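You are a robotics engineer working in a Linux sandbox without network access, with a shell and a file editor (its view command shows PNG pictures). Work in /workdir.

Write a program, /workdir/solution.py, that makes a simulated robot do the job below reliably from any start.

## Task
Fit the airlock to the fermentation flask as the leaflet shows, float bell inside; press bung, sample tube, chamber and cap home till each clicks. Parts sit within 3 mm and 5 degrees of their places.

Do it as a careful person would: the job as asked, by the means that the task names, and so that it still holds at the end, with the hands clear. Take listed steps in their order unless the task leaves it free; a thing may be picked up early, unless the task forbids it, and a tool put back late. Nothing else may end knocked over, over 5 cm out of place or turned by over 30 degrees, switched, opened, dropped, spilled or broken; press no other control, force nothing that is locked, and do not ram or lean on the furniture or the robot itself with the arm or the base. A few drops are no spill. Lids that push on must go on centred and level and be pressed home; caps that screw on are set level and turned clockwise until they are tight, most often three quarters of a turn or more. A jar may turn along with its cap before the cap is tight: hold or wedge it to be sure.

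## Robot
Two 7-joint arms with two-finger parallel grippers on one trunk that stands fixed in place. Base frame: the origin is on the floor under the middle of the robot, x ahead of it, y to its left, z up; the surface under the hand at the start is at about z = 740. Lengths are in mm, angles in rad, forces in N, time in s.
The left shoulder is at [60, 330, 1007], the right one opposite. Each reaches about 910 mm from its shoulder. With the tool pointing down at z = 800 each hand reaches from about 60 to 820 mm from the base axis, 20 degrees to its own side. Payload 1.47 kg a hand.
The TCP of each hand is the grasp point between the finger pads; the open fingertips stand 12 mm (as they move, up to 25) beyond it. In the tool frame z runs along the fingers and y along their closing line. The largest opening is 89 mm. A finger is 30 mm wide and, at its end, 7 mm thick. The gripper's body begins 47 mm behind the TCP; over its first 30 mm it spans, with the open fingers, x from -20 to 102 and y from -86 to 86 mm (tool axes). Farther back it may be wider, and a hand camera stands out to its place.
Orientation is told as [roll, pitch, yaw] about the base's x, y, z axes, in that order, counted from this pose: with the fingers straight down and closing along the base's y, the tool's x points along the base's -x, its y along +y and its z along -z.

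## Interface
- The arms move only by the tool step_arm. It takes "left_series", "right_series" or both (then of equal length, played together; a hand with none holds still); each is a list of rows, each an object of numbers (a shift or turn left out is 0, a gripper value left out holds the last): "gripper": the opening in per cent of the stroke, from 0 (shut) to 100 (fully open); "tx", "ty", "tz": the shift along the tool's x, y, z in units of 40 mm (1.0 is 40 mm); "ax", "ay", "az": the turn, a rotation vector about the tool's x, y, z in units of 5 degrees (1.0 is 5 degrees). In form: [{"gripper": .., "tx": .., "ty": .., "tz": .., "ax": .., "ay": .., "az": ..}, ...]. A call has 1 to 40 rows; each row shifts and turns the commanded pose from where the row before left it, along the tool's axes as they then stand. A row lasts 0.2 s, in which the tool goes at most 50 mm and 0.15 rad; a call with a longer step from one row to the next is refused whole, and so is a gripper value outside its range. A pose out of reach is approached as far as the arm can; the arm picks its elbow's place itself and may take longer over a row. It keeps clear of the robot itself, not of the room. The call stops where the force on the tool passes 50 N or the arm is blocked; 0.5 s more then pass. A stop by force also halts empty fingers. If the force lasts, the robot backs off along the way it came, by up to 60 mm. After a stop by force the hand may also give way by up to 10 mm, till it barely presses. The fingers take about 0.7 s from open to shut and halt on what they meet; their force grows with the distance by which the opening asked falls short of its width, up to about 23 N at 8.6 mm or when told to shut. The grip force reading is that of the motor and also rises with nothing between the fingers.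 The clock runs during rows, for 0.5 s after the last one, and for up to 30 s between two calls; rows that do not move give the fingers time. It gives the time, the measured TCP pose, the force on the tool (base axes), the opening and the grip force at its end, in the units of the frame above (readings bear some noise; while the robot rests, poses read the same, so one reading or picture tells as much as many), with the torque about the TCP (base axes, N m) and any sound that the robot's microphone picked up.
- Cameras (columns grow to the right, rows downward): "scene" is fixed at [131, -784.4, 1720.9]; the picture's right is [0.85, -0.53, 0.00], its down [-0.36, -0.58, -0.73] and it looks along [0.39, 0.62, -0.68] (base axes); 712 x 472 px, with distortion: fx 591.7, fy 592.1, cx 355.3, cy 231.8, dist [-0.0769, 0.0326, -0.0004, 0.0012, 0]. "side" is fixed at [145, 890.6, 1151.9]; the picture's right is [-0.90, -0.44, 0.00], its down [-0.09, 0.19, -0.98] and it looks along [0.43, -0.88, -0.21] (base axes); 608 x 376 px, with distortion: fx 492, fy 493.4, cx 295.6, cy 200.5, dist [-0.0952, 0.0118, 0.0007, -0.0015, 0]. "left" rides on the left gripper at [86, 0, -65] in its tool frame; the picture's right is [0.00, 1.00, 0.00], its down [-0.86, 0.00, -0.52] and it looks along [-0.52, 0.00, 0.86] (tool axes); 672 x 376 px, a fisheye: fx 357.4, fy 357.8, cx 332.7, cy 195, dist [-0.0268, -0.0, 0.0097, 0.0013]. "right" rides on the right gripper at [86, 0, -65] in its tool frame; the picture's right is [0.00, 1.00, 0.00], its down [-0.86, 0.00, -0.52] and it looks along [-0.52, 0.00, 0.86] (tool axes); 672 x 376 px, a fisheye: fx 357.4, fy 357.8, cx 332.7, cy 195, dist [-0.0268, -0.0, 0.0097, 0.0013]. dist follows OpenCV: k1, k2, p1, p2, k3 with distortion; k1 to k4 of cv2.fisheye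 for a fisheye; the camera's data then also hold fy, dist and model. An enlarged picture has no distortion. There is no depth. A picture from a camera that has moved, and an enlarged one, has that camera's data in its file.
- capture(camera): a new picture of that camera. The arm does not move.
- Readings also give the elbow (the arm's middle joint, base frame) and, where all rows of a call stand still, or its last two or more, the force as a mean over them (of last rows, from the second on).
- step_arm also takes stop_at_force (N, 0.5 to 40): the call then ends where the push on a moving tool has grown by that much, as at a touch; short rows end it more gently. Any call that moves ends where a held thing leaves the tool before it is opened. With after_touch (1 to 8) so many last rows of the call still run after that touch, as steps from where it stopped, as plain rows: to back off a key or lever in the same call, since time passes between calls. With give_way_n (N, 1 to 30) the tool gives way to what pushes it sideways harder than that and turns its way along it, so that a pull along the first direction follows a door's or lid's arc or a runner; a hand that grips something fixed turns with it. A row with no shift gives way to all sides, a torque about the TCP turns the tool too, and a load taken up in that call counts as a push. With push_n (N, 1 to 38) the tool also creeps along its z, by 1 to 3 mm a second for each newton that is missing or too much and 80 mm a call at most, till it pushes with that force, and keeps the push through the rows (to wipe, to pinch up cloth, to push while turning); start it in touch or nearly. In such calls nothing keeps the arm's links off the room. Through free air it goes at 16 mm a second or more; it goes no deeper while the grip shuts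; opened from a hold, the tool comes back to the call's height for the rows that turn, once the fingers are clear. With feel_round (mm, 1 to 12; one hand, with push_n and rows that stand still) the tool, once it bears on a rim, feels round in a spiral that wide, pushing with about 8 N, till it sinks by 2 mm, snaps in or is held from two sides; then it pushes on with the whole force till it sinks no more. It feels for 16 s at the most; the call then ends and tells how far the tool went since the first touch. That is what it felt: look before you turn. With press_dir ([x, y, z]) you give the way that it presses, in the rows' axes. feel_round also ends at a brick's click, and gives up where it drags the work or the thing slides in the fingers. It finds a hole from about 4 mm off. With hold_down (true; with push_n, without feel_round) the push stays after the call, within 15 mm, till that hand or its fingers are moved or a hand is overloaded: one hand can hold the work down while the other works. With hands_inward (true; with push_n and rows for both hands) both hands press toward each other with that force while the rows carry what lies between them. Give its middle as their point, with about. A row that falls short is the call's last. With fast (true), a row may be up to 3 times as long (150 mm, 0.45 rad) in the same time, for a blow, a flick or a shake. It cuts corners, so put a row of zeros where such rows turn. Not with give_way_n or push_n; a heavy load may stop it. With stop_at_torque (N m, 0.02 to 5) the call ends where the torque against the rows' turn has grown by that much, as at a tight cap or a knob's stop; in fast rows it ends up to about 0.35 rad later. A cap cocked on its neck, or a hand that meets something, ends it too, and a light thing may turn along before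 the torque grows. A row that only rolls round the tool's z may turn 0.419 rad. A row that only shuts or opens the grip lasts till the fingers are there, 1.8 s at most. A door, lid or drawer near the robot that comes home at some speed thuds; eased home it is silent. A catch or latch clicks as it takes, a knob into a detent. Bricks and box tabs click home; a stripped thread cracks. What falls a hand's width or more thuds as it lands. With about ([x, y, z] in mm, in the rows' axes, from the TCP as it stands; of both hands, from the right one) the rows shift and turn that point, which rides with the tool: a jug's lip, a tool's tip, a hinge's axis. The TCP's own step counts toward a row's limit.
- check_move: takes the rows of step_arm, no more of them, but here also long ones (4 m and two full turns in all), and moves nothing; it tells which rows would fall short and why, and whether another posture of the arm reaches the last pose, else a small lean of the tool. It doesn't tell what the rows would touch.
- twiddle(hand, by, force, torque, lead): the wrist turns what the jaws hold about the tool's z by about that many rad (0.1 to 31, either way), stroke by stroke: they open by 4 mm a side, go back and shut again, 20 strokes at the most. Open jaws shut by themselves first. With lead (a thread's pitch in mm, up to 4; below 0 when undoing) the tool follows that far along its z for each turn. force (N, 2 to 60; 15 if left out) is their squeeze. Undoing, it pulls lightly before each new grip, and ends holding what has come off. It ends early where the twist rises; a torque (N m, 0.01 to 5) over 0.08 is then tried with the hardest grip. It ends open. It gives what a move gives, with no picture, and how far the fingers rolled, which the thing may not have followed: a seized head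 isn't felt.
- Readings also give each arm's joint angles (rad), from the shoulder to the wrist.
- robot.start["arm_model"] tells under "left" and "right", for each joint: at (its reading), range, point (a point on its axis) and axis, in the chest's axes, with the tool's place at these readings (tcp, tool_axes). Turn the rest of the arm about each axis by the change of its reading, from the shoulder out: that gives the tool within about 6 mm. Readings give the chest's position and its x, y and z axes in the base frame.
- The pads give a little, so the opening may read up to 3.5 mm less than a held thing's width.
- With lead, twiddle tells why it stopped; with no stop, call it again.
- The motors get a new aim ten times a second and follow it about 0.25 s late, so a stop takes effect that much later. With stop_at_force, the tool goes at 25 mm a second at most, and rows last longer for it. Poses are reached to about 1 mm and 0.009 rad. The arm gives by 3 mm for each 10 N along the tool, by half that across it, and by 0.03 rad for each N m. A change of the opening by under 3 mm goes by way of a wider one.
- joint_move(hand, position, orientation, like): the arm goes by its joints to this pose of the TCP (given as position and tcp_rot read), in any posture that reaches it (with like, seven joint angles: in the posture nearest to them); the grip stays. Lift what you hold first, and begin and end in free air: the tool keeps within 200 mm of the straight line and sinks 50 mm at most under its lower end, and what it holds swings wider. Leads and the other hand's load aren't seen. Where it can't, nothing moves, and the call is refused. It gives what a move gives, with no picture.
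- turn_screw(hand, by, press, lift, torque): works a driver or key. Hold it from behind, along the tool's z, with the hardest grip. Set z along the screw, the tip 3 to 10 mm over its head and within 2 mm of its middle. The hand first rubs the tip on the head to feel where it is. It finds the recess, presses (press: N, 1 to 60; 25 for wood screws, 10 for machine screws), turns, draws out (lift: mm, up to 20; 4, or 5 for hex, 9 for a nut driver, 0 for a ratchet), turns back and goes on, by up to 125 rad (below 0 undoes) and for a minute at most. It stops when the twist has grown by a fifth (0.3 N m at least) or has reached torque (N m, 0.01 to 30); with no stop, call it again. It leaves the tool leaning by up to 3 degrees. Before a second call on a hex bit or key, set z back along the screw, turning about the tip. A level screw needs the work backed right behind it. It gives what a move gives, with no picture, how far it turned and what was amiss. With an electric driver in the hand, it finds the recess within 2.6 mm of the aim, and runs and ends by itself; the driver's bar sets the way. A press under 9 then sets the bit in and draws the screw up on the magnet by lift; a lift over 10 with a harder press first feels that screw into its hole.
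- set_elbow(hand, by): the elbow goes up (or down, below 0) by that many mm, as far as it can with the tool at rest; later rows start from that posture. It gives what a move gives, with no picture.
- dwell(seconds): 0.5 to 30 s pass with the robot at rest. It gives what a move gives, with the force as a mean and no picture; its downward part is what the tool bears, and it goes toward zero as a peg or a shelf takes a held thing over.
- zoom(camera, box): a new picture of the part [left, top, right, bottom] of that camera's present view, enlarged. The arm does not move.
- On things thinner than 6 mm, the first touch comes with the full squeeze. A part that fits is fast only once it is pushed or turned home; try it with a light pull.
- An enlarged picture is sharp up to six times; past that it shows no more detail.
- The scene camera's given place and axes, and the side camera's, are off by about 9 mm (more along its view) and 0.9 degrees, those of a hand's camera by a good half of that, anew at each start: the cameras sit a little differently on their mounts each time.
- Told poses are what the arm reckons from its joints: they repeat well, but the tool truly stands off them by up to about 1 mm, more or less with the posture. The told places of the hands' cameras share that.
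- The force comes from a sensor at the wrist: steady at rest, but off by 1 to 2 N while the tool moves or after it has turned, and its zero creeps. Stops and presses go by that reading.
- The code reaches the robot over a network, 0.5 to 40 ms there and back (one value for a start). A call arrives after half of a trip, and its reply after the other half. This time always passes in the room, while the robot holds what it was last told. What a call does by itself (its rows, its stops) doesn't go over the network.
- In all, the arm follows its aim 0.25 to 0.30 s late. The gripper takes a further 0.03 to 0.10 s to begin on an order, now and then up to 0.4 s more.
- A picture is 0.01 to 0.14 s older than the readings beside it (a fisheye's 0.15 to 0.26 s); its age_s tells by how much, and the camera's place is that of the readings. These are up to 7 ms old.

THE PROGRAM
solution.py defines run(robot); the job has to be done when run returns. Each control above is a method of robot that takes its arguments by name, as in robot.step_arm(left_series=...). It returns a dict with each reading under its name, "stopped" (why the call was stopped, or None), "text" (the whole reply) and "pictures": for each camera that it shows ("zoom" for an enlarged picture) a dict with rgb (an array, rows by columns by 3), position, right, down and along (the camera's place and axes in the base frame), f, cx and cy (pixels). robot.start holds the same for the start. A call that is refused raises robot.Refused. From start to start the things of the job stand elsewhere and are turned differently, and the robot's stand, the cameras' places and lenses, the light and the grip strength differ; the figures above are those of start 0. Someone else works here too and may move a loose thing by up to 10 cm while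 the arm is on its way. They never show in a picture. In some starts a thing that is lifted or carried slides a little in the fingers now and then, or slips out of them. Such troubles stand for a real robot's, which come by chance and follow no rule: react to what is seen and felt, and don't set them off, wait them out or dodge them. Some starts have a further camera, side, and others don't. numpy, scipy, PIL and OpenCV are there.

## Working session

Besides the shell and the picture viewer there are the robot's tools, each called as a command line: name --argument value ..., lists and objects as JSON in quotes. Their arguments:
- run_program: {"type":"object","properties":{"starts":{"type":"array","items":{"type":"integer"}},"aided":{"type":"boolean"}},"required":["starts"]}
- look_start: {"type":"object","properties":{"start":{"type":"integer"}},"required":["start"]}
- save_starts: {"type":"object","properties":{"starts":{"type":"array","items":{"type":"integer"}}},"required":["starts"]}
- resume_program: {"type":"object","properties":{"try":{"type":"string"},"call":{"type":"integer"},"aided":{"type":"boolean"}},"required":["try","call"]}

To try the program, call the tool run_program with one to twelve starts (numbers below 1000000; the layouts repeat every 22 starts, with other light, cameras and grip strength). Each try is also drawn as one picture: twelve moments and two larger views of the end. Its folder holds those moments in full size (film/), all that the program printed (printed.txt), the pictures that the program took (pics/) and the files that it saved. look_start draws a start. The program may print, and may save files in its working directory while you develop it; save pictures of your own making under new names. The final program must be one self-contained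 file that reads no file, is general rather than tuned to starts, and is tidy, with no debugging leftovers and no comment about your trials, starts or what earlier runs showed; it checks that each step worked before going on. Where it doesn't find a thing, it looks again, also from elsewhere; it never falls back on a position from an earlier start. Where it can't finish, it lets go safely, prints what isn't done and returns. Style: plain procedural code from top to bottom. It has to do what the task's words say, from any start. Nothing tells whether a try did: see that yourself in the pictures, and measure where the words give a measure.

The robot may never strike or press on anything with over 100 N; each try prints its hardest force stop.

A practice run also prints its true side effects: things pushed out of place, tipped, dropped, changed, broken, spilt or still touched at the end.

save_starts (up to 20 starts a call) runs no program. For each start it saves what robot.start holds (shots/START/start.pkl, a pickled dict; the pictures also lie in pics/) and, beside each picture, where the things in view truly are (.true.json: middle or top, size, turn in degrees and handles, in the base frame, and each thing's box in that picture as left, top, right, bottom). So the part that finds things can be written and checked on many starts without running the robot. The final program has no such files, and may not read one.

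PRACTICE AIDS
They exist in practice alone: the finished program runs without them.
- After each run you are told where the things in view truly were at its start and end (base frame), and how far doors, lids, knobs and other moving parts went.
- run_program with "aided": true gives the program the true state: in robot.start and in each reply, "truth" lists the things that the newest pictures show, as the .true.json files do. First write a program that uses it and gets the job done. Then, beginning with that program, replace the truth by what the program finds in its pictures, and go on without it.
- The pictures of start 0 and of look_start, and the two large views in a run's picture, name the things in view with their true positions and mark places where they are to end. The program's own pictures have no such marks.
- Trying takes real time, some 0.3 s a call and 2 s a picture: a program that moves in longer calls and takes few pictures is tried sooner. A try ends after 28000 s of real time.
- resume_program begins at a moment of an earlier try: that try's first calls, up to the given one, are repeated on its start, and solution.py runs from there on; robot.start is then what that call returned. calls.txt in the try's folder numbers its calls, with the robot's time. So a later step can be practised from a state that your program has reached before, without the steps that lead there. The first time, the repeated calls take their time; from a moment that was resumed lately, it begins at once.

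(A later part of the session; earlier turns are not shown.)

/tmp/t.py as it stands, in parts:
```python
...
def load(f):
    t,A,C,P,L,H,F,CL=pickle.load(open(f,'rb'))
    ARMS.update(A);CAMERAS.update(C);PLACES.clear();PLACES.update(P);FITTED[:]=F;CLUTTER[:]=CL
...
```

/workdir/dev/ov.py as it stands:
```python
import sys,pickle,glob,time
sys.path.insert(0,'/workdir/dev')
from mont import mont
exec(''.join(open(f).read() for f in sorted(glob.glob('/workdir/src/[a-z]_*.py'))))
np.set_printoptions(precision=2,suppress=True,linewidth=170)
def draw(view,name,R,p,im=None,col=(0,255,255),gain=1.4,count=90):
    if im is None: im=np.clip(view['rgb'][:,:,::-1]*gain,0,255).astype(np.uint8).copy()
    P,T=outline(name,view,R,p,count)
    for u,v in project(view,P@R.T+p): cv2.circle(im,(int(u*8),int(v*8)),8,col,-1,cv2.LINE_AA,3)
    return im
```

View /workdir/start0/pics/000_scene.png

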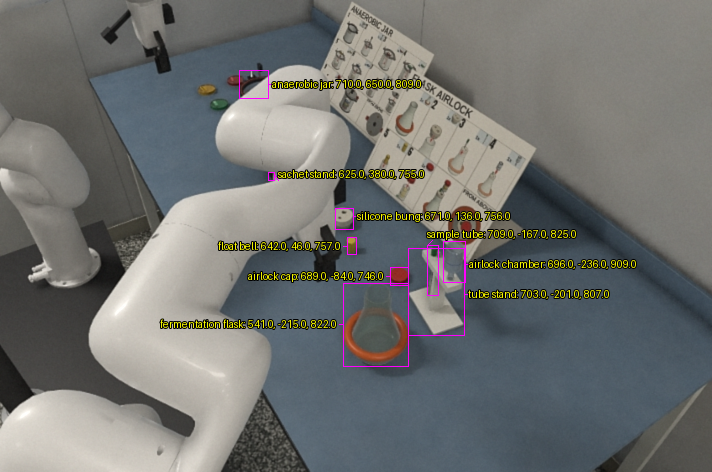

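```bash
cd /workdir && ls runs/015_start8 | head -100 | tr '\n' ' '; echo; cat runs/015_start8/log.txt | cut -c1-190 | head -150; cat dev/mont.py; cat dev/rz.py
```

```text
calls.txt f001.pkl f001_flask.jpg f002.pkl f002_stand.jpg f003.pkl f003_bung.jpg f004.pkl f004_chamber.jpg f005.pkl f005_tube.jpg f006.pkl f006_bell.jpg f007.pkl f007_cap.jpg f008.pkl f008_chamber.jpg f009.pkl f009_bung.jpg f010.pkl f010_bung.jpg f011.pkl f011_bung.jpg f012.pkl f012_bung.jpg f013.pkl f013_bung.jpg f014.pkl f014_flask.jpg f015.pkl f015_bung.jpg f016.pkl f016_flask.jpg f017.pkl f017_bung.jpg f018.pkl f018_tube.jpg f019.pkl f019_tube.jpg f020.pkl f020_tube.jpg f021.pkl f021_tube.jpg f022.pkl f022_tube.jpg f023.pkl f023_flask.jpg f024.pkl f024_bung.jpg f025.pkl f025_tube.jpg f026.pkl f026_bung.jpg f027.pkl f027_tube.jpg f028.pkl f028_chamber.jpg f029.pkl f029_chamber.jpg f030.pkl f030_chamber.jpg f031.pkl f031_chamber.jpg f032.pkl f032_chamber.jpg f033.pkl f033_flask.jpg f034.pkl f034_bung.jpg f035.pkl f035_chamber.jpg f036.pkl f036_bung.jpg f037.pkl f037_chamber.jpg f038.pkl f038_bell.jpg f039.pkl f039_bell.jpg f040.pkl f040_bell.jpg f041.pkl f041_bell.jpg f042.pkl f042_bell.jpg f043.pkl f043_flask.jpg f044.pkl f044_chamber.jpg f045.pkl f045_bell.jpg f046.pkl f046_chamber.jpg f047.pkl f047_bell.jpg f048.pkl f048_cap.jpg f049.pkl f049_cap.jpg f050.pkl 
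[12|5] calibrate_camera ['left'] ->  cpu 0.2
[12|7]    fit1 flask 0.96 n230 [593.6 117.1 904.9] d[-3.3 -3.  -0.1] tilt 0.0 err [-1.4  0.1  0.4] tilt 0 cpu 0.1
[12|8]    fit2 stand 0.99 n261 [ 615.  -159.7  874.9] d[ 1.1 -1.9 -0.1] tilt 0.0  cpu 0.1
[12|9]    fit3 bung 0.88 n228 [667.9 339.4 771.9] d[-0.3 -1.7 -0.1] tilt 0.1 err [-2.1 -0.6 -0.1] tilt 0 cpu 0.4
[12|10]    fit4 chamber 0.27 n668 [ 622.4 -125.5  960.9] d[-2.2  0.4 -0. ] tilt 0.5 err [16.7 66.1 -0.1] tilt 0 cpu 0.1
[12|11]    fit5 tube 0.92 n519 [ 624.8 -125.6  896.9] d[ 0.3  0.4 -0. ] tilt 0.1 err [-1.2 -0.7 -0.1] tilt 0 cpu 0.1
[12|12]    fit6 bell 0.91 n258 [551.9 247.9 774.9] d[-0.1 -1.2 -0.1] tilt 0.4 err [-2.2 -1.2  0.4] tilt 0 cpu 0.1
[12|13]    fit7 cap 0.90 n238 [682.2 -23.4 752.9] d[-0.7 -1.3 -0.1] tilt 0.1 err [-0.9 -0.4  0.4] tilt 0 cpu 0.1
[17|18]    fit8 chamber 0.77 n659 [ 606.  -190.6  960.4] d[ 0.5  2.8 -0.4] tilt 0.3 err [-0.1  1.1 -0.6] tilt 0 cpu 0.1
[22|20]       tcp [ 340.5  590.1 1149.4] miss [ 0.5  0.1 -0.6] [-3.2 -2.4  2.5] F [-0.5  0.2  0.7] q [-0.5 -0.4 -0.1  2.  -0.1  1.4  0.1]
[26|23] calibrate_camera ['right'] ->  cpu 0.2
[31|28] find_lost [] ->  cpu 0.0
[31|28] survey [] ->  cpu 2.3
[31|28] find_lost [] ->  cpu 0.0
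[31|28] plan_grasp ['bung'] -> ('left', np.int64(0), 0) cpu 0.8
[41|32]    fit9 bung 0.89 n235 [668.5 340.3 771.9] d[0.6 1.  0. ] tilt 0.3 err [-1.4  0.3 -0.1] tilt 0 cpu 0.8
[44|33]       tcp [668.7 341.1 803. ] miss [0.1 0.8 0.4] [-7.  -2.   5.6] F [-0.2  0.1  0.1] q [-0.1  0.7  0.2  1.6 -0.1  0.9  0.1]
[44|34]    fit10 bung 0.85 n250 [669.3 340.4 772.4] d[0.8 0.1 0.5] tilt 0.5 err [-0.6  0.3  0.4] tilt 0 cpu 0.1
[45|35]       tcp [668.4 340.5 779.9] miss [-1.   0.1 -0.2] [ 5.  -0.  -3.6] F [ 0.2 -0.1  0.1] q [-0.1  0.7  0.1  1.6 -0.1  0.8  0.1]
[45|36]    fit11 bung 0.87 n254 [669.3 340.8 772.9] d[0.  0.4 0.5] tilt 0.2 err [-0.6  0.7  0.9] tilt 0 cpu 0.1
[46|37]       tcp [669.8 340.2 780. ] miss [ 0.5 -0.5 -0.6] [-0.   7.   5.6] F [-0.1  0.1  0. ] q [-0.1  0.7  0.1  1.6 -0.1  0.9  0.1]
[47|38]       tcp [669.1 340.9 780.7] miss [-0.2  0.2  0.1] [-2.  -5.  -3.6] F [-0.1 -0.1  0.1] q [-0.1  0.7  0.2  1.6 -0.1  0.8  0.1]
[48|39]       tcp [669.2 341.  780.8] miss [-0.1  0.3  0.2] [-2.  -5.  -3.6] F [ 0.  -0.1  0. ] q [-0.1  0.7  0.2  1.6 -0.1  0.8  0.1]
[49|40]       tcp [670.  340.7 780.7] miss [ 0.7 -0.   0.1] [-0.   7.   6.6] F [-0.1  0.2  0.1] q [-0.1  0.7  0.1  1.6 -0.1  0.9  0.1]
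[50|41]       tcp [669.  339.7 780.8] miss [-0.3 -1.   0.2] [ 6.  -0.  -1.6] F [ 0.1  0.1 -0.2] q [-0.1  0.7  0.1  1.6 -0.1  0.8  0.1]
[52|42] grip ['bung'] -> left cpu 2.1
[55|43]       top [669.4 341.1 822.1] F [ 0.2  0.1 -0.7] 52.0
[55|44]    fit12 bung 0.83 n246 [669.2 340.7 821.5] d[-0.2 -0.4 -0.7] tilt 0.1 err [-0.8  0.7  0.5] tilt 0 cpu 0.1
[55|44] lift ['left'] ->  cpu 0.2
[59|46]    fit13 bung 0.82 n247 [548.8 124.3 972.3] d[ 0.  -0.   0.1] tilt 0.5 err [-0.3  1.1  0.3] tilt 0 cpu 0.2
[59|47]    fit14 flask 0.92 n213 [593.7 118.1 904.7] d[ 0.2  1.  -0.2] tilt 0.0 err [-1.3  1.1  0.2] tilt 0 cpu 0.1
[62|48]       top [576.2 121.4 945. ] F [-0.3 -0.2 -0.5] 52.0
[62|49]    fit15 bung 0.79 n247 [576.2 121.4 945. ] d[0. 0. 0.] tilt 0.3 err [-0.7  0.4 -0. ] tilt 0 cpu 0.2
[62|50]    fit16 flask 0.90 n208 [593.5 117.9 904.4] d[-0.2 -0.3 -0.3] tilt 0.0 err [-1.5  0.9 -0.1] tilt 0 cpu 0.1
[63|51]       top [592.8 117.8 941.1] F [-0.1  0.2 -0.8] 52.0
[63|51] line_up ['left'] ->  cpu 1.0
[65|52]       top [593.9 117.6 922.7] F [0.  0.1 2.5] 52.0
[66|53]       top [593.8 117.7 922.7] F [ 0.2 -0.4  4.6] 52.0
[67|54]       top [594.1 117.5 922.6] F [1.3 0.1 5.6] 52.0
[68|55]       top [594.2 117.5 922.6] F [-1.1  0.2  8.7] 52.0
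[69|56]       top [594.3 117.4 922.5] F [-0.5  0.7  9.8] 52.0
[70|57]       top [594.3 117.4 922.4] F [-1.3  1.2 11.4] 52.0
[71|58]    HEARD snap
[71|58]       top [594.1 117.7 921.4] F [-2.9  2.3 13.6] 52.0
[71|58] press_home ['left'] -> True cpu 0.0
[74|61]    fit17 bung 0.87 n241 [593.8 117.9 920.7] d[0.2 0.1 0.3] tilt 0.1 err [-1.2  0.9 -0.3] tilt 0 cpu 0.5
[74|61] insert ['left'] ->  cpu 0.5
[74|61] assemble ['bung'] ->  cpu 3.7
[74|61] find_lost [] ->  cpu 0.0
[74|61] plan_grasp ['tube'] -> ('right', np.int64(-75), 20) cpu 0.9
[88|65]    fit18 tube 0.88 n252 [ 625.2 -124.   896.9] d[0.4 1.6 0. ] tilt 0.2 err [-1.   1.  -0.1] tilt 0 cpu 0.1
[90|66]       tcp [ 625.5 -123.2  934.3] miss [0.3 0.6 0.4] [-1.9 -0.5  1.4] F [ 0.  -0.1  0. ] q [ 0.2  0.6  0.4  1.4 -0.5  1.3  2. ]
[90|67]    fit19 tube 0.78 n258 [ 625.5 -124.2  897.1] d[ 0.3 -0.2  0.2] tilt 0.2 err [-0.8  0.8  0.1] tilt 0 cpu 0.1
[92|68]       tcp [ 626.1 -123.4  907. ] miss [ 0.7  0.6 -0.1] [5.8 5.5 2. ] F [0.  0.  0.1] q [ 0.2  0.6  0.3  1.5 -0.5  1.3  2. ]
[92|69]    fit20 tube 0.71 n266 [ 625.4 -124.2  897.2] d[-0.2 -0.   0.1] tilt 0.2 err [-0.9  0.8  0.2] tilt 0 cpu 0.1
[93|70]       tcp [ 624.9 -124.4  906.9] miss [-0.4 -0.4 -0.3] [-1.9 -0.5 -6.6] F [ 0.   0.1 -0.1] q [ 0.2  0.6  0.3  1.5 -0.6  1.3  2. ]
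[94|71]       tcp [ 625.8 -123.8  907. ] miss [ 0.5  0.2 -0.2] [ 4.2 -7.6  2.5] F [-0.1  0.   0. ] q [ 0.2  0.6  0.3  1.5 -0.6  1.3  2. ]
[94|72]       tcp [ 624.5 -123.4  907.2] miss [-0.8  0.6  0. ] [-1.9 -0.5  2.4] F [ 0.   0.  -0.1] q [ 0.2  0.6  0.3  1.5 -0.6  1.3  2. ]
[95|73]       tcp [ 625.3 -124.4  907.2] miss [ 0.  -0.4  0. ] [-1.9 -0.5  2.4] F [ 0.   0.1 -0.1] q [ 0.2  0.6  0.3  1.5 -0.6  1.3  2. ]
[97|74] grip ['tube'] -> right cpu 1.5
[103|75]       top [ 626.2 -125.  1044.2] F [ 0.1 -0.2 -0.1] 12.4
[103|76]    fit21 tube 0.90 n345 [ 626.1 -125.2 1043.8] d[-0.1 -0.2 -0.4] tilt 0.2 err [ 0.1  1.1 -0.2] tilt 0 cpu 0.2
[103|76] lift ['right'] ->  cpu 0.2
[109|78]    fit22 tube 0.86 n345 [ 566.3   73.9 1100.3] d[ 0.  -0.1 -0. ] tilt 0.4 err [-0.8 -0.7 -0.7] tilt 0 cpu 0.2
[109|79]    fit23 flask 1.00 n156 [593.3 117.2 904.5] d[-0.2 -0.7  0.1] tilt 0.0 err [-1.7  0.2 -0. ] tilt 0 cpu 0.1
[109|80]    fit24 bung 0.84 n178 [593.9 117.1 920.5] d[ 0.3 -0.1 -0.2] tilt 0.2 err [-1.   0.1 -0.5] tilt 0 cpu 0.4
[113|81]       top [ 591.6  100.1 1073.1] F [-0.1  0.1  0. ] 12.4
[113|82]    fit25 tube 0.87 n348 [ 591.5  100.  1072.9] d[-0.1 -0.1 -0.2] tilt 0.0 err [-0.5 -1.  -0.1] tilt 0 cpu 0.2
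[113|83]    fit26 bung 0.92 n208 [593.5 117.  920. ] d[-0.4 -0.2 -0.5] tilt 0.2 err [-1.5 -0.  -1. ] tilt 0 cpu 0.1
[114|84]       top [ 595.9  104.9 1069.5] F [-0.1 -0.2 -0.3] 12.4
[114|84] line_up ['right'] ->  cpu 1.2
[121|85]    HEARD snap
[121|85]       top [595.8 103.8 943.7] F [1.6 0.7 2.7] 12.4
[121|85] press_home ['right'] -> True cpu 0.0
[124|88]    fit27 tube 0.76 n254 [597.4 104.5 942.1] d[ 0.8 -0.4  0.1] tilt 0.2 err [-0.4 -0.4 -0.9] tilt 0 cpu 0.1
[124|88] insert ['right'] ->  cpu 0.2
[124|88] assemble ['tube'] ->  cpu 3.1
[124|88] find_lost [] ->  cpu 0.0
[124|88] plan_grasp ['chamber'] -> ('right', np.int64(15), 10) cpu 1.0
[130|91]    fit28 chamber 0.86 n532 [ 605.7 -192.1  960.3] d[-0.3 -1.5 -0.2] tilt 0.3 err [-0.5  0.  -0.7] tilt 0 cpu 0.1
[132|92]       tcp [ 603.4 -192.7  994.6] miss [-0.1 -0.1 -0.3] [3.4 2.5 0.5] F [ 0.1  0.1 -0.1] q [-0.4  0.2  0.7  1.8 -0.2  1.   0.1]
[132|93]    fit29 chamber 0.85 n536 [ 605.4 -192.   959.9] d[-0.3  0.1 -0.4] tilt 0.3 err [-0.8  0.2 -1.1] tilt 0 cpu 0.1
[134|94]       tcp [ 603.5 -192.5  952.1] miss [ 0.4  0.  -0.5] [3.4 2.5 0.5] F [ 0.1 -0.1  0. ] q [-0.4  0.2  0.7  1.9 -0.2  0.9  0.1]
[134|95]    fit30 chamber 0.85 n552 [ 605.6 -191.6  959. ] d[ 0.2  0.4 -0.8] tilt 0.3 err [-0.6  0.5 -2. ] tilt 0 cpu 0.1
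[135|96]       tcp [ 603.2 -192.2  952. ] miss [-0.2 -0.1  0.3] [-4.4 -2.7  0.9] F [-0.1 -0.1 -0.3] q [-0.4  0.2  0.7  1.9 -0.2  0.9  0.1]
[136|97] grip ['chamber'] -> right cpu 1.7
[139|98]       top [ 605.5 -192.  1002.6] F [-0.1  0.  -0.3] 34.8
[139|99]    fit31 chamber 0.84 n524 [ 605.5 -192.  1004.2] d[-0.   0.   1.5] tilt 0.2 err [-0.7 -0.  -0.8] tilt 0 cpu 0.3
[139|99] lift ['right'] ->  cpu 0.3
[143|101]    fit32 chamber 0.83 n528 [ 558.3   95.1 1057.9] d[-0.  0.  0.] tilt 0.3 err [-0.4 -0.9 -0.1] tilt 1 cpu 0.3
[143|102]    fit33 flask 0.89 n127 [593.3 116.5 904.3] d[-0.1 -0.7 -0.2] tilt 0.0 err [-1.7 -0.5 -0.2] tilt 0 cpu 0.1
[143|103]    fit34 bung 0.92 n164 [593.6 116.5 919.4] d[ 0.2  0.3 -0.6] tilt 0.2 err [-1.3 -0.5 -1.6] tilt 0 cpu 0.5
[146|104]       top [ 581.8  116.8 1031.8] F [-0.2  0.1 -0.4] 34.8
[146|105]    fit35 chamber 0.83 n527 [ 581.8  116.8 1031.8] d[0. 0. 0.] tilt 0.2 err [-1.  -0.1 -0.2] tilt 1 cpu 0.3
[146|106]    fit36 bung 0.90 n160 [594.  116.6 919.8] d[0.3 0.  0.4] tilt 0.1 err [-1.  -0.4 -1.2] tilt 0 cpu 0.1
[148|107]       top [ 590.7  125.8 1029. ] F [0.4 0.1 0.1] 34.8
[148|107] line_up ['right'] ->  cpu 1.6
[150|108]    HEARD snap
[150|108]       top [ 591.4  126.1 1006.8] F [1.1 0.6 2.1] 34.8
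[150|108] press_home ['right'] -> True cpu 0.0
[152|111]    fit37 chamber 0.86 n539 [ 591.1  127.  1006. ] d[-0.3  0.8  0.2] tilt 0.2 err [-1.1  0.  -1. ] tilt 0 cpu 0.1
[152|111] insert ['right'] ->  cpu 0.2
[152|111] assemble ['chamber'] ->  cpu 3.8
[152|111] find_lost [] ->  cpu 0.0
[152|111] plan_grasp ['bell'] -> ('left', np.int64(-15), 0) cpu 0.8
[162|114]       tcp [ 339.7 -589.7 1150. ] miss [-0.3  0.3  0. ] [-1.8 -7.4  5.5] F [0.  0.2 0.1] q [-1.  -0.5  0.2  2.   0.1  1.4 -0. ]
[166|116]    fit38 bell 0.96 n268 [552.2 248.8 774.4] d[ 0.3  0.9 -0.5] tilt 0.6 err [-1.9 -0.2 -0.1] tilt 0 cpu 0.1
[168|117]       tcp [551.7 249.2 808.6] miss [-0.5  0.4  0.5] [-3.9  1.  -6.8] F [-0.1 -0.2  0.1] q [ 0.   0.3  0.2  2.1 -0.1  0.7 -0.1]
[168|118]    fit39 bell 0.96 n279 [552.3 249.4 774.7] d[0.1 0.6 0.3] tilt 0.6 err [-1.9  0.4  0.2] tilt 0 cpu 0.1
[170|119]       tcp [552.4 249.  790.9] miss [ 0.2 -0.4  0.5] [3.2 4.3 1.2] F [ 0.  -0.2  0.2] q [ 0.   0.4  0.2  2.1 -0.1  0.7 -0. ]
[170|120]    fit40 bell 0.99 n283 [552.3 249.4 774.2] d[ 0.   0.  -0.5] tilt 0.6 err [-1.9  0.4 -0.3] tilt 0 cpu 0.1
[171|121]       tcp [552.3 249.3 789.8] miss [ 0.  -0.1 -0.1] [ 2.1 -7.8  2.2] F [ 0.1 -0.2 -0.2] q [ 0.   0.4  0.2  2.1 -0.1  0.6 -0. ]
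[172|122]       tcp [552.8 249.5 789.7] miss [ 0.5  0.1 -0.2] [-5.3 -0.6  1.2] F [ 0.   0.  -0.1] q [ 0.   0.4  0.2  2.1 -0.1  0.7 -0. ]
[173|123] grip ['bell'] -> left cpu 1.3
[176|124]       top [551.6 249.5 823.2] F [ 0.2  0.  -0.2] 20.8
[176|125]    fit41 bell 0.96 n245 [551.7 249.9 824. ] d[0.  0.4 0.8] tilt 0.5 err [-1.4  1.  -0.5] tilt 1 cpu 0.1
[176|125] lift ['left'] ->  cpu 0.2
[180|127]    fit42 bell 0.97 n245 [ 552.4  148.7 1076. ] d[ 0.1 -0.1  0.2] tilt 0.1 err [-0.6  1.7 -0.5] tilt 1 cpu 0.1
[180|128]    fit43 flask 0.90 n84 [592.6 118.5 904.3] d[-0.6  2.  -0.1] tilt 0.0 err [-2.4  1.5 -0.2] tilt 0 cpu 0.1
[180|129]    fit44 chamber 0.89 n515 [ 591.4  128.1 1006.5] d[ 1.  -1.   0.4] tilt 0.4 err [-0.9  1.1 -0.5] tilt 0 cpu 0.1
[182|130]       top [ 582.3  133.4 1048.8] F [-0.2  0.2 -0.1] 20.8
[182|131]    fit45 bell 0.96 n245 [ 582.3  133.4 1048.7] d[-0.  0. -0.] tilt 0.1 err [-1.7  1.4  0.2] tilt 1 cpu 0.1
[182|132]    fit46 chamber 0.88 n522 [ 591.3  127.7 1006.3] d[-0.2 -0.4 -0.2] tilt 0.3 err [-1.   0.7 -0.7] tilt 0 cpu 0.1
[184|133]       top [ 591.2  128.1 1047.1] F [ 0.2 -0.5 -0.2] 20.8
[184|133] line_up ['left'] ->  cpu 0.8
[186|134]       top [ 591.4  127.8 1018.5] F [ 0.   0.3 -0.1] 20.8
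[189|137]    fit47 bell 0.85 n266 [590.5 128.  995.2] d[-0.7  0.3  0.9] tilt 0.2 err [-1.6  1.  -0.3] tilt 0 cpu 0.1
[189|137] insert ['left'] ->  cpu 0.1
[189|137] assemble ['bell'] ->  cpu 2.4
[189|137] find_lost [] ->  cpu 0.0
[189|137] plan_grasp ['cap'] -> ('left', np.int64(15), 10) cpu 0.6
[196|140]    fit48 cap 0.86 n232 [683.  -22.5 752.8] d[ 0.8  0.9 -0.1] tilt 0.2 err [-0.   0.5  0.3] tilt 0 cpu 0.1
[198|141]       tcp [687.7 -20.3 787.2] miss [-0.5  0.8  0.5] [-0.1  0.5  1.8] F [-0.1 -0.1  0.1] q [ 0.4  1.   0.2  1.1 -0.3  1.   1. ]
[198|142]    fit49 cap 0.96 n235 [682.8 -21.9 753. ] d[-0.2  0.6  0.2] tilt 0.3 err [-0.2  1.1  0.5] tilt 0 cpu 0.1
[200|143]       tcp [690.  -21.4 771.8] miss [ 1.4 -1.1  3.3] [-3.9 -4.6  0.9] F [-0.3  0.2 -0.3] q [ 0.4  1.1  0.2  1.  -0.3  0.9  1. ]
[200|144]    fit50 cap 0.91 n235 [683.2 -22.2 753.1] d[ 0.4 -0.3  0.1] tilt 0.2 err [0.2 0.8 0.6] tilt 0 cpu 0.1
[200|145]       tcp [689.  -21.2 770.2] miss [ 0.5 -0.4  1.8] [ 0.3 -8.7  1.4] F [0.2 0.1 0.1] q [ 0.5  1.   0.2  1.1 -0.3  0.9  1. ]
[201|146]       tcp [688.9 -21.5 768.9] miss [ 0.4 -0.7  0.5] [ 4.1  3.7 -0.3] F [ 0.2 -0.1 -0.2] q [ 0.5  1.1  0.2  1.  -0.3  1.   1. ]
[202|147]       tcp [688.3 -21.  769.5] miss [-0.2 -0.2  1.1] [-4.9 -0.8 -3.1] F [ 0.2 -0.3 -0.2] q [ 0.4  1.   0.2  1.1 -0.3  0.9  1. ]
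[203|148]       tcp [689.1 -21.  768.5] miss [ 0.6 -0.2  0.1] [ 4.2 -0.4  5.5] F [ 0.2  0.  -0.2] q [ 0.5  1.1  0.2  1.  -0.3  1.   1. ]
[204|149]       tcp [688.4 -20.5 768.7] miss [-0.1  0.3  0.3] [ 0.4 -1.4 -5.2] F [ 0.1  0.  -0.2] q [ 0.4  1.1  0.2  1.1 -0.3  0.9  1. ]
[205|150] grip ['cap'] -> left cpu 1.1
[208|151]       top [680.7 -20.2 795.5] F [ 0.   0.  -0.1] 41.5
[208|152]    fit51 cap 0.87 n219 [679.9 -20.1 795.8] d[-0.8  0.1  0.3] tilt 0.9 err [-1.2  0.9  0.3] tilt 1 cpu 0.1
[208|152] lift ['left'] ->  cpu 0.2
[213|154]    fit52 cap 0.88 n219 [ 550.9  149.3 1054.8] d[-0. -0.  0.] tilt 0.3 err [-1.1  0.3  0.3] tilt 0 cpu 0.1
[213|155]    fit53 flask 0.97 n111 [592.6 118.2 904.1] d[-0.1 -0.3 -0.1] tilt 0.0 err [-2.4  1.2 -0.4] tilt 0 cpu 0.0
[213|156]    fit54 chamber 0.93 n462 [ 591.3  127.8 1006.4] d[0.1 0.4 0.1] tilt 0.3 err [-1.   0.8 -0.6] tilt 0 cpu 0.1
[216|157]       top [ 579.1  135.6 1026.8] F [ 0.   0.  -0.4] 41.5
[216|158]    fit55 cap 0.89 n219 [ 579.1  135.5 1026.8] d[ 0. -0. -0.] tilt 0.2 err [-0.8  0.5  0.3] tilt 1 cpu 0.1
import sys,cv2,numpy as np
def mont(files,out,cols=3,scale=1.0):
    ims=[cv2.imread(f) if isinstance(f,str) else f for f in files]
    ims=[cv2.resize(i,None,fx=scale,fy=scale,interpolation=cv2.INTER_AREA if scale<1 else cv2.INTER_CUBIC) for i in ims]
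    h=max(i.shape[0] for i in ims); w=max(i.shape[1] for i in ims)
    rows=(len(ims)+cols-1)//cols
    M=np.zeros((rows*h,cols*w,3),np.uint8)
    for k,i in enumerate(ims):
        M[(k//cols)*h:(k//cols)*h+i.shape[0],(k%cols)*w:(k%cols)*w+i.shape[1]]=i
    cv2.imwrite(out,M)
if __name__=='__main__':
    mont(sys.argv[4:],sys.argv[1],int(sys.argv[2]),float(sys.argv[3]))
exec(open('/workdir/dev/ov.py').read())
X,Y=np.eye(3)[:2]
def fits(n):
    out=[]
    for d in sorted(glob.glob('runs/011_*')):
        for m,v,t in pickle.load(open(d+'/log.pkl','rb')):
            if m==n:
                R,p0=v['things'][n]
                R1,p,sh=fit(v,n,[(R,p0)],5*X,5*Y,twists([(3,0,0),(0,3,0),(0,0,.7)],[(0,0,3)]))
                out.append((v,R1,p,sh,p-p0))
    return out
def rzmap(n,F,rs,zs,x=0,half=None):
    acc=np.zeros((len(zs),len(rs))); o=spokes(48); cnt=0
    for v,R,p,sh,_ in F:
        if sh<.3: continue
        P=(rs[None,:,None,None]*o+zs[:,None,None,None]*UP+[x,0,0])@R.T+p
        uv=project(v,P); nn=unit(project(v,P+.1*np.cross(UP,o)@R.T)-uv)[...,::-1]*[1,-1]
        s=np.array([edge_strength(v,a,b,1.3) for a,b in zip(uv,nn)]); s=s/(s+.02)
        acc+=s.mean(-1); cnt+=1
    return acc/cnt
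if __name__=='__main__':
  from scipy.ndimage import maximum_filter
  for n,rs,zs,x in [('chamber',np.arange(2,19,.1),np.arange(2,-90,-.2),0),('flask',np.arange(18,28,.1),np.arange(5,-5,-.2),0),('bung',np.arange(18,28,.1),np.arange(2,-34,-.2),0),('bung',np.arange(2,8,.1),np.arange(2,-5,-.1),10),('bung',np.arange(2,8,.1),np.arange(2,-5,-.1),-12.5),('cap',np.arange(17,23,.1),np.arange(2,-15,-.1),0),('bell',np.arange(8,12,.1),np.arange(2,-38,-.1),0),('tube',np.arange(4,8,.1),np.arange(2,-25,-.1),0)]:
    F=fits(n); A=rzmap(n,F,rs,zs,x)
    pk=np.argwhere((A==maximum_filter(A,(9,7)))); pk=sorted(pk,key=lambda k:-A[k[0],k[1]])[:14 if n=='chamber' else 5]
    print(n,x,'share',np.array([f[3] for f in F]),'mean dz',np.mean([f[4][2] for f in F]).round(2))
    print('   ',[(round(rs[j],1),round(zs[i],1),round(A[i,j],2)) for i,j in pk].__repr__().replace('np.float64',''))
```

```bash
cd /workdir && for d in runs/01[245]_*; do if grep -q "left the tool\|not in the fingers" $d/log.txt 2>/dev/null; then echo "== $d"; grep -B4 -A4 "left the tool\|not in the fingers" $d/log.txt | cut -c1-200 | head -24; fi; done
```

```text
== runs/014_start2
[47|39] grip ['bung'] -> right cpu 2.0
[50|40]       top [701.  -37.8 823. ] F [ 0.  -0.4 -0.7] 51.4
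[50|41]    fit11 bung 0.77 n223 [700.3 -38.9 822.3] d[-0.6 -1.1 -0.6] tilt 0.4 err [-0.6  0.2  0.3] tilt 0 cpu 0.1
[50|41] lift ['right'] ->  cpu 0.2
[52|42]    STOP stopped in row 9 (right hand): the held thing left the tool; the commanded pose is now the measured one [ 1.3 -1.2 -0.9] [ 1.1 -2.1  0.5]
[52|42] TROUBLE in line_up stopped in row 9 (right hand): the held thing left the tool; the commanded pose is now the measured one
[57|46]    fit12 bung 0.89 n265 [654.3  28.1 740.1] d[ 18.1   2.8 -25.9] tilt 179.7 err [-0.7  1.   0.1] tilt 180 cpu 10.0
[57|46] find_lost [] ->  cpu 10.3
[57|46] TROUBLE in plan_grasp no hand can take the bung to the flask
[57|46] TROUBLE in grip no hand can take the bung to the flask
== runs/015_start13
[48|37]       tcp [692.6 319.4 780.7] miss [-0.3  0.2  0. ] [ 4.2 -3.3  3.6] F [ 0.2 -0.1  0. ] q [-0.1  0.8  0.1  1.5 -0.1  0.9 -1. ]
[49|38]       tcp [693.1 318.6 780.5] miss [ 0.2 -0.6 -0.2] [-0.3  4.5  1.6] F [ 0.   0.  -0.1] q [-0.1  0.8  0.1  1.5 -0.1  0.9 -1. ]
[50|39]       tcp [692.7 319.6 780.6] miss [-0.2  0.4 -0.1] [-0.3  4.5  1.6] F [-0.1 -0.1 -0.2] q [-0.1  0.8  0.1  1.5 -0.1  0.9 -1. ]
[52|40] grip ['bung'] -> left cpu 1.9
[55|41]    STOP stopped in row 11 (left hand): the held thing left the tool; the commanded pose is now the measured one [-0.2  0.1 -0.3] [0.5 0.9 1.3]
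[55|41] TROUBLE in lift stopped in row 11 (left hand): the held thing left the tool; the commanded pose is now the measured one
[63|45]    fit11 bung 0.31 n229 [708.6 337.1 740. ] d[ 11.9   1.  -26. ] tilt 180.0 err [-3.4 -1.9 -8. ] tilt 68 cpu 3.9
[63|46]    fit12 bung 0.72 n292 [722.5 688.1 766. ] d[30.2 -4.6 -0. ] tilt 89.9 err [ -5.5 349.6   1.9] tilt 68 cpu 2.7
[63|46] find_lost [] ->  cpu 6.9
[63|46] TROUBLE in plan_grasp no hand can take the bung to the flask
== runs/015_start3
[49|38] grip ['bung'] -> left cpu 2.3
[52|39]       top [463.8 311.9 822.7] F [-0.2  0.  -0.5] 52.0
[52|40]    fit12 bung 0.87 n253 [464.2 311.1 822.5] d[ 0.4 -0.8 -0.2] tilt 0.4 err [0.2 0.  0.5] tilt 0 cpu 0.2
[52|40] lift ['left'] ->  cpu 0.2
[54|41]    STOP stopped in row 8 (left hand): the held thing left the tool; the commanded pose is now the measured one [0.6 0.6 0.7] [ 5.  -0.2  1.8]
[54|41] TROUBLE in line_up stopped in row 8 (left hand): the held thing left the tool; the commanded pose is now the measured one
[59|45]    fit13 bung 0.40 n295 [460.7 335.  766. ] d[11.   5.5  0. ] tilt 90.1 err [1.9 5.3 2. ] tilt 68 cpu 3.5
[59|46]    fit14 bung 0.55 n297 [726.1 838.1 766. ] d[ 9.7 -2.3 -0. ] tilt 90.1 err [287.3 487.9   2. ] tilt 68 cpu 1.5
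[59|46] find_lost [] ->  cpu 5.2
[59|46] TROUBLE in plan_grasp no hand can take the bung to the flask
== runs/015_start5
[139|100]       top [ 650.3 -223.7 1003.7] F [-0.1  0.2 -0.3] 34.5
[139|101]    fit32 chamber 0.83 n532 [ 650.4 -223.5 1004.1] d[0.1 0.2 0.5] tilt 0.0 err [-0.6 -0.5 -0.9] tilt 0 cpu 0.2
[139|101] lift ['right'] ->  cpu 0.2
[142|102]    HEARD thud
[142|102]    STOP stopped in row 12 (right hand): the held thing left the tool; the commanded pose is now the measured one [ 1.3  0.8 -1.2] [ 0.4  0.1 -3.2]
[142|102] TROUBLE in line_up stopped in row 12 (right hand): the held thing left the tool; the commanded pose is now the measured one
[145|104]       tcp [ 504.7  -32.9 1069.5] miss [-0.5  0.8 -0.5] [1.7 4.1 0.4] F [ 0.3  0.4 -0.2] q [-0.1 -0.2  0.7  2.1 -0.3  0.8  0.8]
[145|106]    fit33 chamber 0.04 n620 [ 663.9 -146.5  961.1] d[ 4.8 10.  -0. ] tilt 0.1 err [  97.9 -101.5  151.1] tilt 90 cpu 0.1
[145|107]    fit34 chamber 0.04 n648 [ 647.  -222.1  961.1] d[-5.  4.  0.] tilt 0.1 err [  80.9 -177.1  151.1] tilt 90 cpu 0.1
[148|110]    fit35 chamber 0.09 n613 [ 650.7 -153.8  961.1] d[-8.4  2.7  0. ] tilt 0.0 err [  84.7 -108.8  151.1] tilt 90 cpu 0.1
```

```bash
cd /workdir && cat dev/src_v1/a_head.py | sed -n 18,60p; ls runs/015_start5 | tr '\n' ' '; ls runs/015_start5/pics | tail -40 | tr '\n' ' '; cat shots/0/*.true.json | head -80; nproc; free -g
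```

```text
TABLE = 740.0
FAINT_EDGE = 0.012

# Round things as (radius, height) from the top down, and further circles as (x, radius, height).
PROFILE = {
    "flask": [(25.2, 0), (25.2, -40), (47, -112), (64.5, -117), (64.5, -125), (52, -165)],
    "bung": [(26, -0.6), (26, -16), (20.9, -16), (19.5, -32)],
    "tube": [(5.2, 0), (6.2, -1), (6.2, -22), (3, -22), (3, -143), (2, -144)],
    "chamber": [(17.5, 0), (17.5, -53), (6, -57), (6, -83), (8, -83), (8, -86), (5, -86),
                (3.5, -104)],
    "bell": [(9.5, 0), (10.5, -1), (10.5, -35)],
    "cap": [(20, 0), (21, -1), (21, -13)]}
CIRCLES = {
    "flask": [(0, 25.2, 0), (0, 22.4, 0)],
    "bung": [(-12.5, 4.7, 0), (-12.5, 3.2, -1.5), (10, 6.7, 0), (10, 5.2, -1.5)],
    "chamber": [(0, 14.5, -1), (0, 3.5, -15), (0, 17.6, -30), (0, 17.6, -31.2), (0, 14.5, -51)]}
RING_RADIUS, RING_THICKNESS, RING_HEIGHT = 56.0, 8.5, -121.0
# The stand's bar, post and foot as opposite corners, and how far its holes lie from its middle.
STAND = np.array([[(-55.3, -16, -16), (55.3, 16, 0)], [(-4, -16, -130), (4, 16, -16)],
                  [(-60, -35, -135), (60, 35, -130)]])
STAND_HOLE = 35.0

# The parts in the leaflet's order: what each sits on, and where its top then lies on that.
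SEAT = {"bung": ("flask", (0, 0, 16)), "tube": ("bung", (-12.5, 0, 22)),
        "chamber": ("bung", (10, 0, 86)), "bell": ("chamber", (0, 0, -12)),
        "cap": ("chamber", (0, 0, 4.5))}
# How far below its top a part is gripped and the fingers may reach: standing, and lying.
GRIP = {"bung": [(8, 15), (8, 15)], "tube": [(11, 19), (10, 45)], "chamber": [(20, 34), (20, 50)],
        "bell": [(5, 10), (10, 30)], "cap": [(5.5, 10.5), (5.5, 11)]}
# How far the top of a part stands above the stand's bar while it hangs there.
HANGING = {"tube": 22, "chamber": 86}

TABLE_COLOUR = np.array([95, 118, 140]) / 255
# The range of hue and the least saturation of the coloured things.
HUES = {"cap": (-20, 9, 0.42), "flask": (9, 33, 0.42), "bell": (33, 70, 0.42),
        "tube": (95, 170, 0.33)}
LEAFLET_SLOPE = 1.6
GOOD_FIT = 0.45
THINGS = ("flask", "stand", "bung", "chamber", "tube", "bell", "cap")
# Further places on the table to look down on, each with the way that the hand points.
LOOKOUTS = [(620, 0, 0), (600, -260, 30), (600, 260, -30), (440, 0, 0), (440, -280, 0),
            (440, 280, 0), (740, -200, 40), (740, 200, -40), (600, 480, 0), (600, 0, 60)]

calls.txt f001.pkl f001_flask.jpg f002.pkl f002_stand.jpg f003.pkl f003_bung.jpg f004.pkl f004_chamber.jpg f005.pkl f005_tube.jpg f006.pkl f006_bell.jpg f007.pkl f007_cap.jpg f008.pkl f008_flask.jpg f009.pkl f009_chamber.jpg f010.pkl f010_bung.jpg f011.pkl f011_bung.jpg f012.pkl f012_bung.jpg f013.pkl f013_bung.jpg f014.pkl f014_bung.jpg f015.pkl f015_flask.jpg f016.pkl f016_bung.jpg f017.pkl f017_flask.jpg f018.pkl f018_bung.jpg f019.pkl f019_tube.jpg f020.pkl f020_tube.jpg f021.pkl f021_tube.jpg f022.pkl f022_tube.jpg f023.pkl f023_tube.jpg f024.pkl f024_flask.jpg f025.pkl f025_bung.jpg f026.pkl f026_tube.jpg f027.pkl f027_bung.jpg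 f028.pkl f028_tube.jpg f029.pkl f029_chamber.jpg f030.pkl f030_chamber.jpg f031.pkl f031_chamber.jpg f032.pkl f032_chamber.jpg f033.pkl f033_chamber.jpg f034.pkl f034_chamber.jpg f035.pkl f035_chamber.jpg f036.pkl f036_chamber.jpg f037.pkl f037_chamber.jpg f038.pkl f038_chamber.jpg f039.pkl f039_chamber.jpg f040.pkl f040_chamber.jpg f041.pkl f041_chamber.jpg f042.pkl f042_chamber.jpg f043.pkl f043_chamber.jpg f044.pkl f044_chamber.jpg f045.pkl f045_chamber.jpg f046.pkl f046_chamber.jpg f047.pkl f047_chamber.jpg f048.pkl f048_chamber.jpg f049.pkl f049_chamber.jpg f050.pkl f050_chamber.jpg f051.pkl f051_chamber.jpg f052.pkl f052_chamber.jpg film film.png log.txt pics printed.txt solution.py state029.pkl state059.pkl state089.pkl state102.pkl state142.pkl 171_zoom.json 171_zoom.png 172_zoom.json 172_zoom.png 175_right.json 175_right.png 176_zoom.json 176_zoom.png 177_zoom.json 177_zoom.png 179_right.json 179_right.png 180_zoom.json 180_zoom.png 181_zoom.json 181_zoom.png 185_left.json 185_left.png 187_left.json 187_left.png 189_left.json 189_left.png 191_left.json 191_left.png 195_right.json 195_right.png 196_zoom.json 196_zoom.png 197_zoom.json 197_zoom.png 202_left.json 202_left.png 203_zoom.json 203_zoom.png 205_left.json 205_left.png 208_right.json 208_right.png 209_zoom.json 209_zoom.png 2
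               total        used        free      shared  buff/cache   available
Mem:               3           0           3           0           0           3
Swap:              0           0           0cat: 'shots/0/*.true.json': No such file or directory
```

```bash
cd /workdir && ls runs/015_start5/pics | grep png | tr '\n' ' '; grep -n "fit3[3-9]\|fit4" runs/015_start5/log.txt | cut -c1-150 | head -8; ls shots/0 shots/0/pics; python3 -c "
import json,glob
print(json.load(open(glob.glob('shots/0/pics/*scene.true.json')[0])))" | cut -c1-1500
```

```text
000_left.png 000_right.png 000_scene.png 000_side.png 005_zoom.png 006_zoom.png 007_left.png 008_zoom.png 009_zoom.png 010_zoom.png 011_zoom.png 013_zoom.png 014_zoom.png 015_zoom.png 017_left.png 018_zoom.png 020_left.png 026_zoom.png 027_zoom.png 028_right.png 029_zoom.png 031_right.png 033_right.png 039_zoom.png 041_zoom.png 043_zoom.png 050_zoom.png 052_zoom.png 053_zoom.png 056_zoom.png 057_zoom.png 070_zoom.png 077_zoom.png 079_zoom.png 082_zoom.png 092_zoom.png 095_zoom.png 096_zoom.png 097_zoom.png 099_zoom.png 100_zoom.png 107_zoom.png 111_zoom.png 113_zoom.png 116_zoom.png 121_zoom.png 126_right.png 127_zoom.png 128_zoom.png 130_right.png 131_zoom.png 132_zoom.png 135_right.png 136_zoom.png 137_zoom.png 141_left.png 143_left.png 145_left.png 149_left.png 152_right.png 153_zoom.png 154_zoom.png 159_left.png 160_zoom.png 162_left.png 166_right.png 167_zoom.png 170_right.png 171_zoom.png 172_zoom.png 175_right.png 176_zoom.png 177_zoom.png 179_right.png 180_zoom.png 181_zoom.png 185_left.png 187_left.png 189_left.png 191_left.png 195_right.png 196_zoom.png 197_zoom.png 202_left.png 203_zoom.png 205_left.png 208_right.png 209_zoom.png 5:[11|10]    fit4 chamber 0.29 n658 [ 658.9 -155.3  961.1] d[-0.1  1.2  0.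 ] tilt 0.3 err [ 7.1 69.   0.1] tilt 0 cpu 0.1
96:[145|106]    fit33 chamber 0.04 n620 [ 663.9 -146.5  961.1] d[ 4.8 10.  -0. ] tilt 0.1 err [  97.9 -101.5  151.1] tilt 90 cpu 0.1
97:[145|107]    fit34 chamber 0.04 n648 [ 647.  -222.1  961.1] d[-5.  4.  0.] tilt 0.1 err [  80.9 -177.1  151.1] tilt 90 cpu 0.1
98:[148|110]    fit35 chamber 0.09 n613 [ 650.7 -153.8  961.1] d[-8.4  2.7  0. ] tilt 0.0 err [  84.7 -108.8  151.1] tilt 90 cpu 0.1
99:[148|111]    fit36 chamber 0.04 n648 [ 647.8 -215.4  961.1] d[-4.2 10.8 -0. ] tilt 0.1 err [  81.9 -170.3  151.1] tilt 90 cpu 0.1
100:[151|114]    fit37 chamber 0.14 n560 [ 650.8 -166.1  961.1] d[-8.3 -9.6 -0. ] tilt 0.2 err [  84.6 -121.   151.1] tilt 90 cpu 0.1
101:[151|115]    fit38 chamber 0.11 n518 [ 643.8 -230.3  961.1] d[-8.2 -4.2 -0. ] tilt 0.1 err [  77.8 -185.2  151.1] tilt 90 cpu 0.1
103:[179|129]    fit39 chamber 0.06 n530 [ 668.  -163.5  961.1] d[ 8.9 -7.1 -0. ] tilt 0.3 err [ 101.8 -118.5  151.1] tilt 90 cpu 0.1
shots/0:
pics
start.pkl

shots/0/pics:
000_left.json
000_left.png
000_left.true.json
000_right.json
000_right.png
000_right.true.json
000_scene.json
000_scene.png
000_scene.true.json
000_side.json
000_side.png
000_side.true.json
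{'time_s': 0.0, 'things': [{'name': 'fermentation flask', 'centre': [541.0, -215.0, 822.0], 'size': [129.0, 129.0, 165.0], 'yaw': 152.0, 'tilt': 0, 'foot_top_z': [740.0, 905.0], 'box': [343, 283, 408, 366]}, {'name': 'float bell', 'centre': [642.0, 46.0, 757.0], 'size': [21.0, 21.0, 35.0], 'yaw': 11.0, 'tilt': 0, 'foot_top_z': [740.0, 775.0], 'box': [347, 237, 356, 254]}, {'name': 'silicone bung', 'centre': [671.0, 136.0, 756.0], 'size': [52.0, 52.0, 32.0], 'yaw': 34.0, 'tilt': 0, 'foot_top_z': [740.0, 772.0], 'box': [335, 208, 353, 229]}, {'name': 'sample tube', 'centre': [709.0, -167.0, 825.0], 'size': [12.0, 12.0, 144.0], 'yaw': -100.0, 'tilt': 0, 'foot_top_z': [753.0, 897.0], 'box': [427, 245, 438, 295]}, {'name': 'airlock chamber', 'centre': [696.0, -236.0, 909.0], 'size': [35.0, 35.0, 104.0], 'yaw': -100.0, 'tilt': 0, 'foot_top_z': [857.0, 961.0], 'box': [443, 241, 465, 282]}, {'name': 'airlock cap', 'centre': [689.0, -84.0, 746.0], 'size': [42.0, 42.0, 13.0], 'yaw': -94.0, 'tilt': 0, 'foot_top_z': [740.0, 753.0], 'box': [390, 267, 408, 285]}, {'name': 'clamp nut', 'centre': [590.0, 615.0, 748.0], 'size': [26.0, 26.0, 17.0], 'yaw': 0.0, 'tilt': 0, 'foot_top_z': [740.0, 757.0]}, {'name': 'gas sachet', 'centre': [625.0, 380.0, 792.0], 'size': [40.0, 8.0, 95.0], 'yaw': -90.0, 'tilt': 0, 'foot_top_z': [745.0, 840.0]}, {'name': 'culture dish', 'centre': [615.0, 510.0, 747.0], 'size': [57.0, 57.0, 15.0], 'yaw': -75.0, 'tilt': 0, 'foot_top_z': [740.0, 755.0]}, {'name': 'sachet
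```

```bash
cd /workdir && python3 dev/mont.py dev/m.png 2 1.0 runs/015_start5/pics/126_right.png runs/015_start5/pics/130_right.png runs/015_start5/pics/135_right.png runs/015_start5/pics/141_left.png
```

```text
(no output)
```

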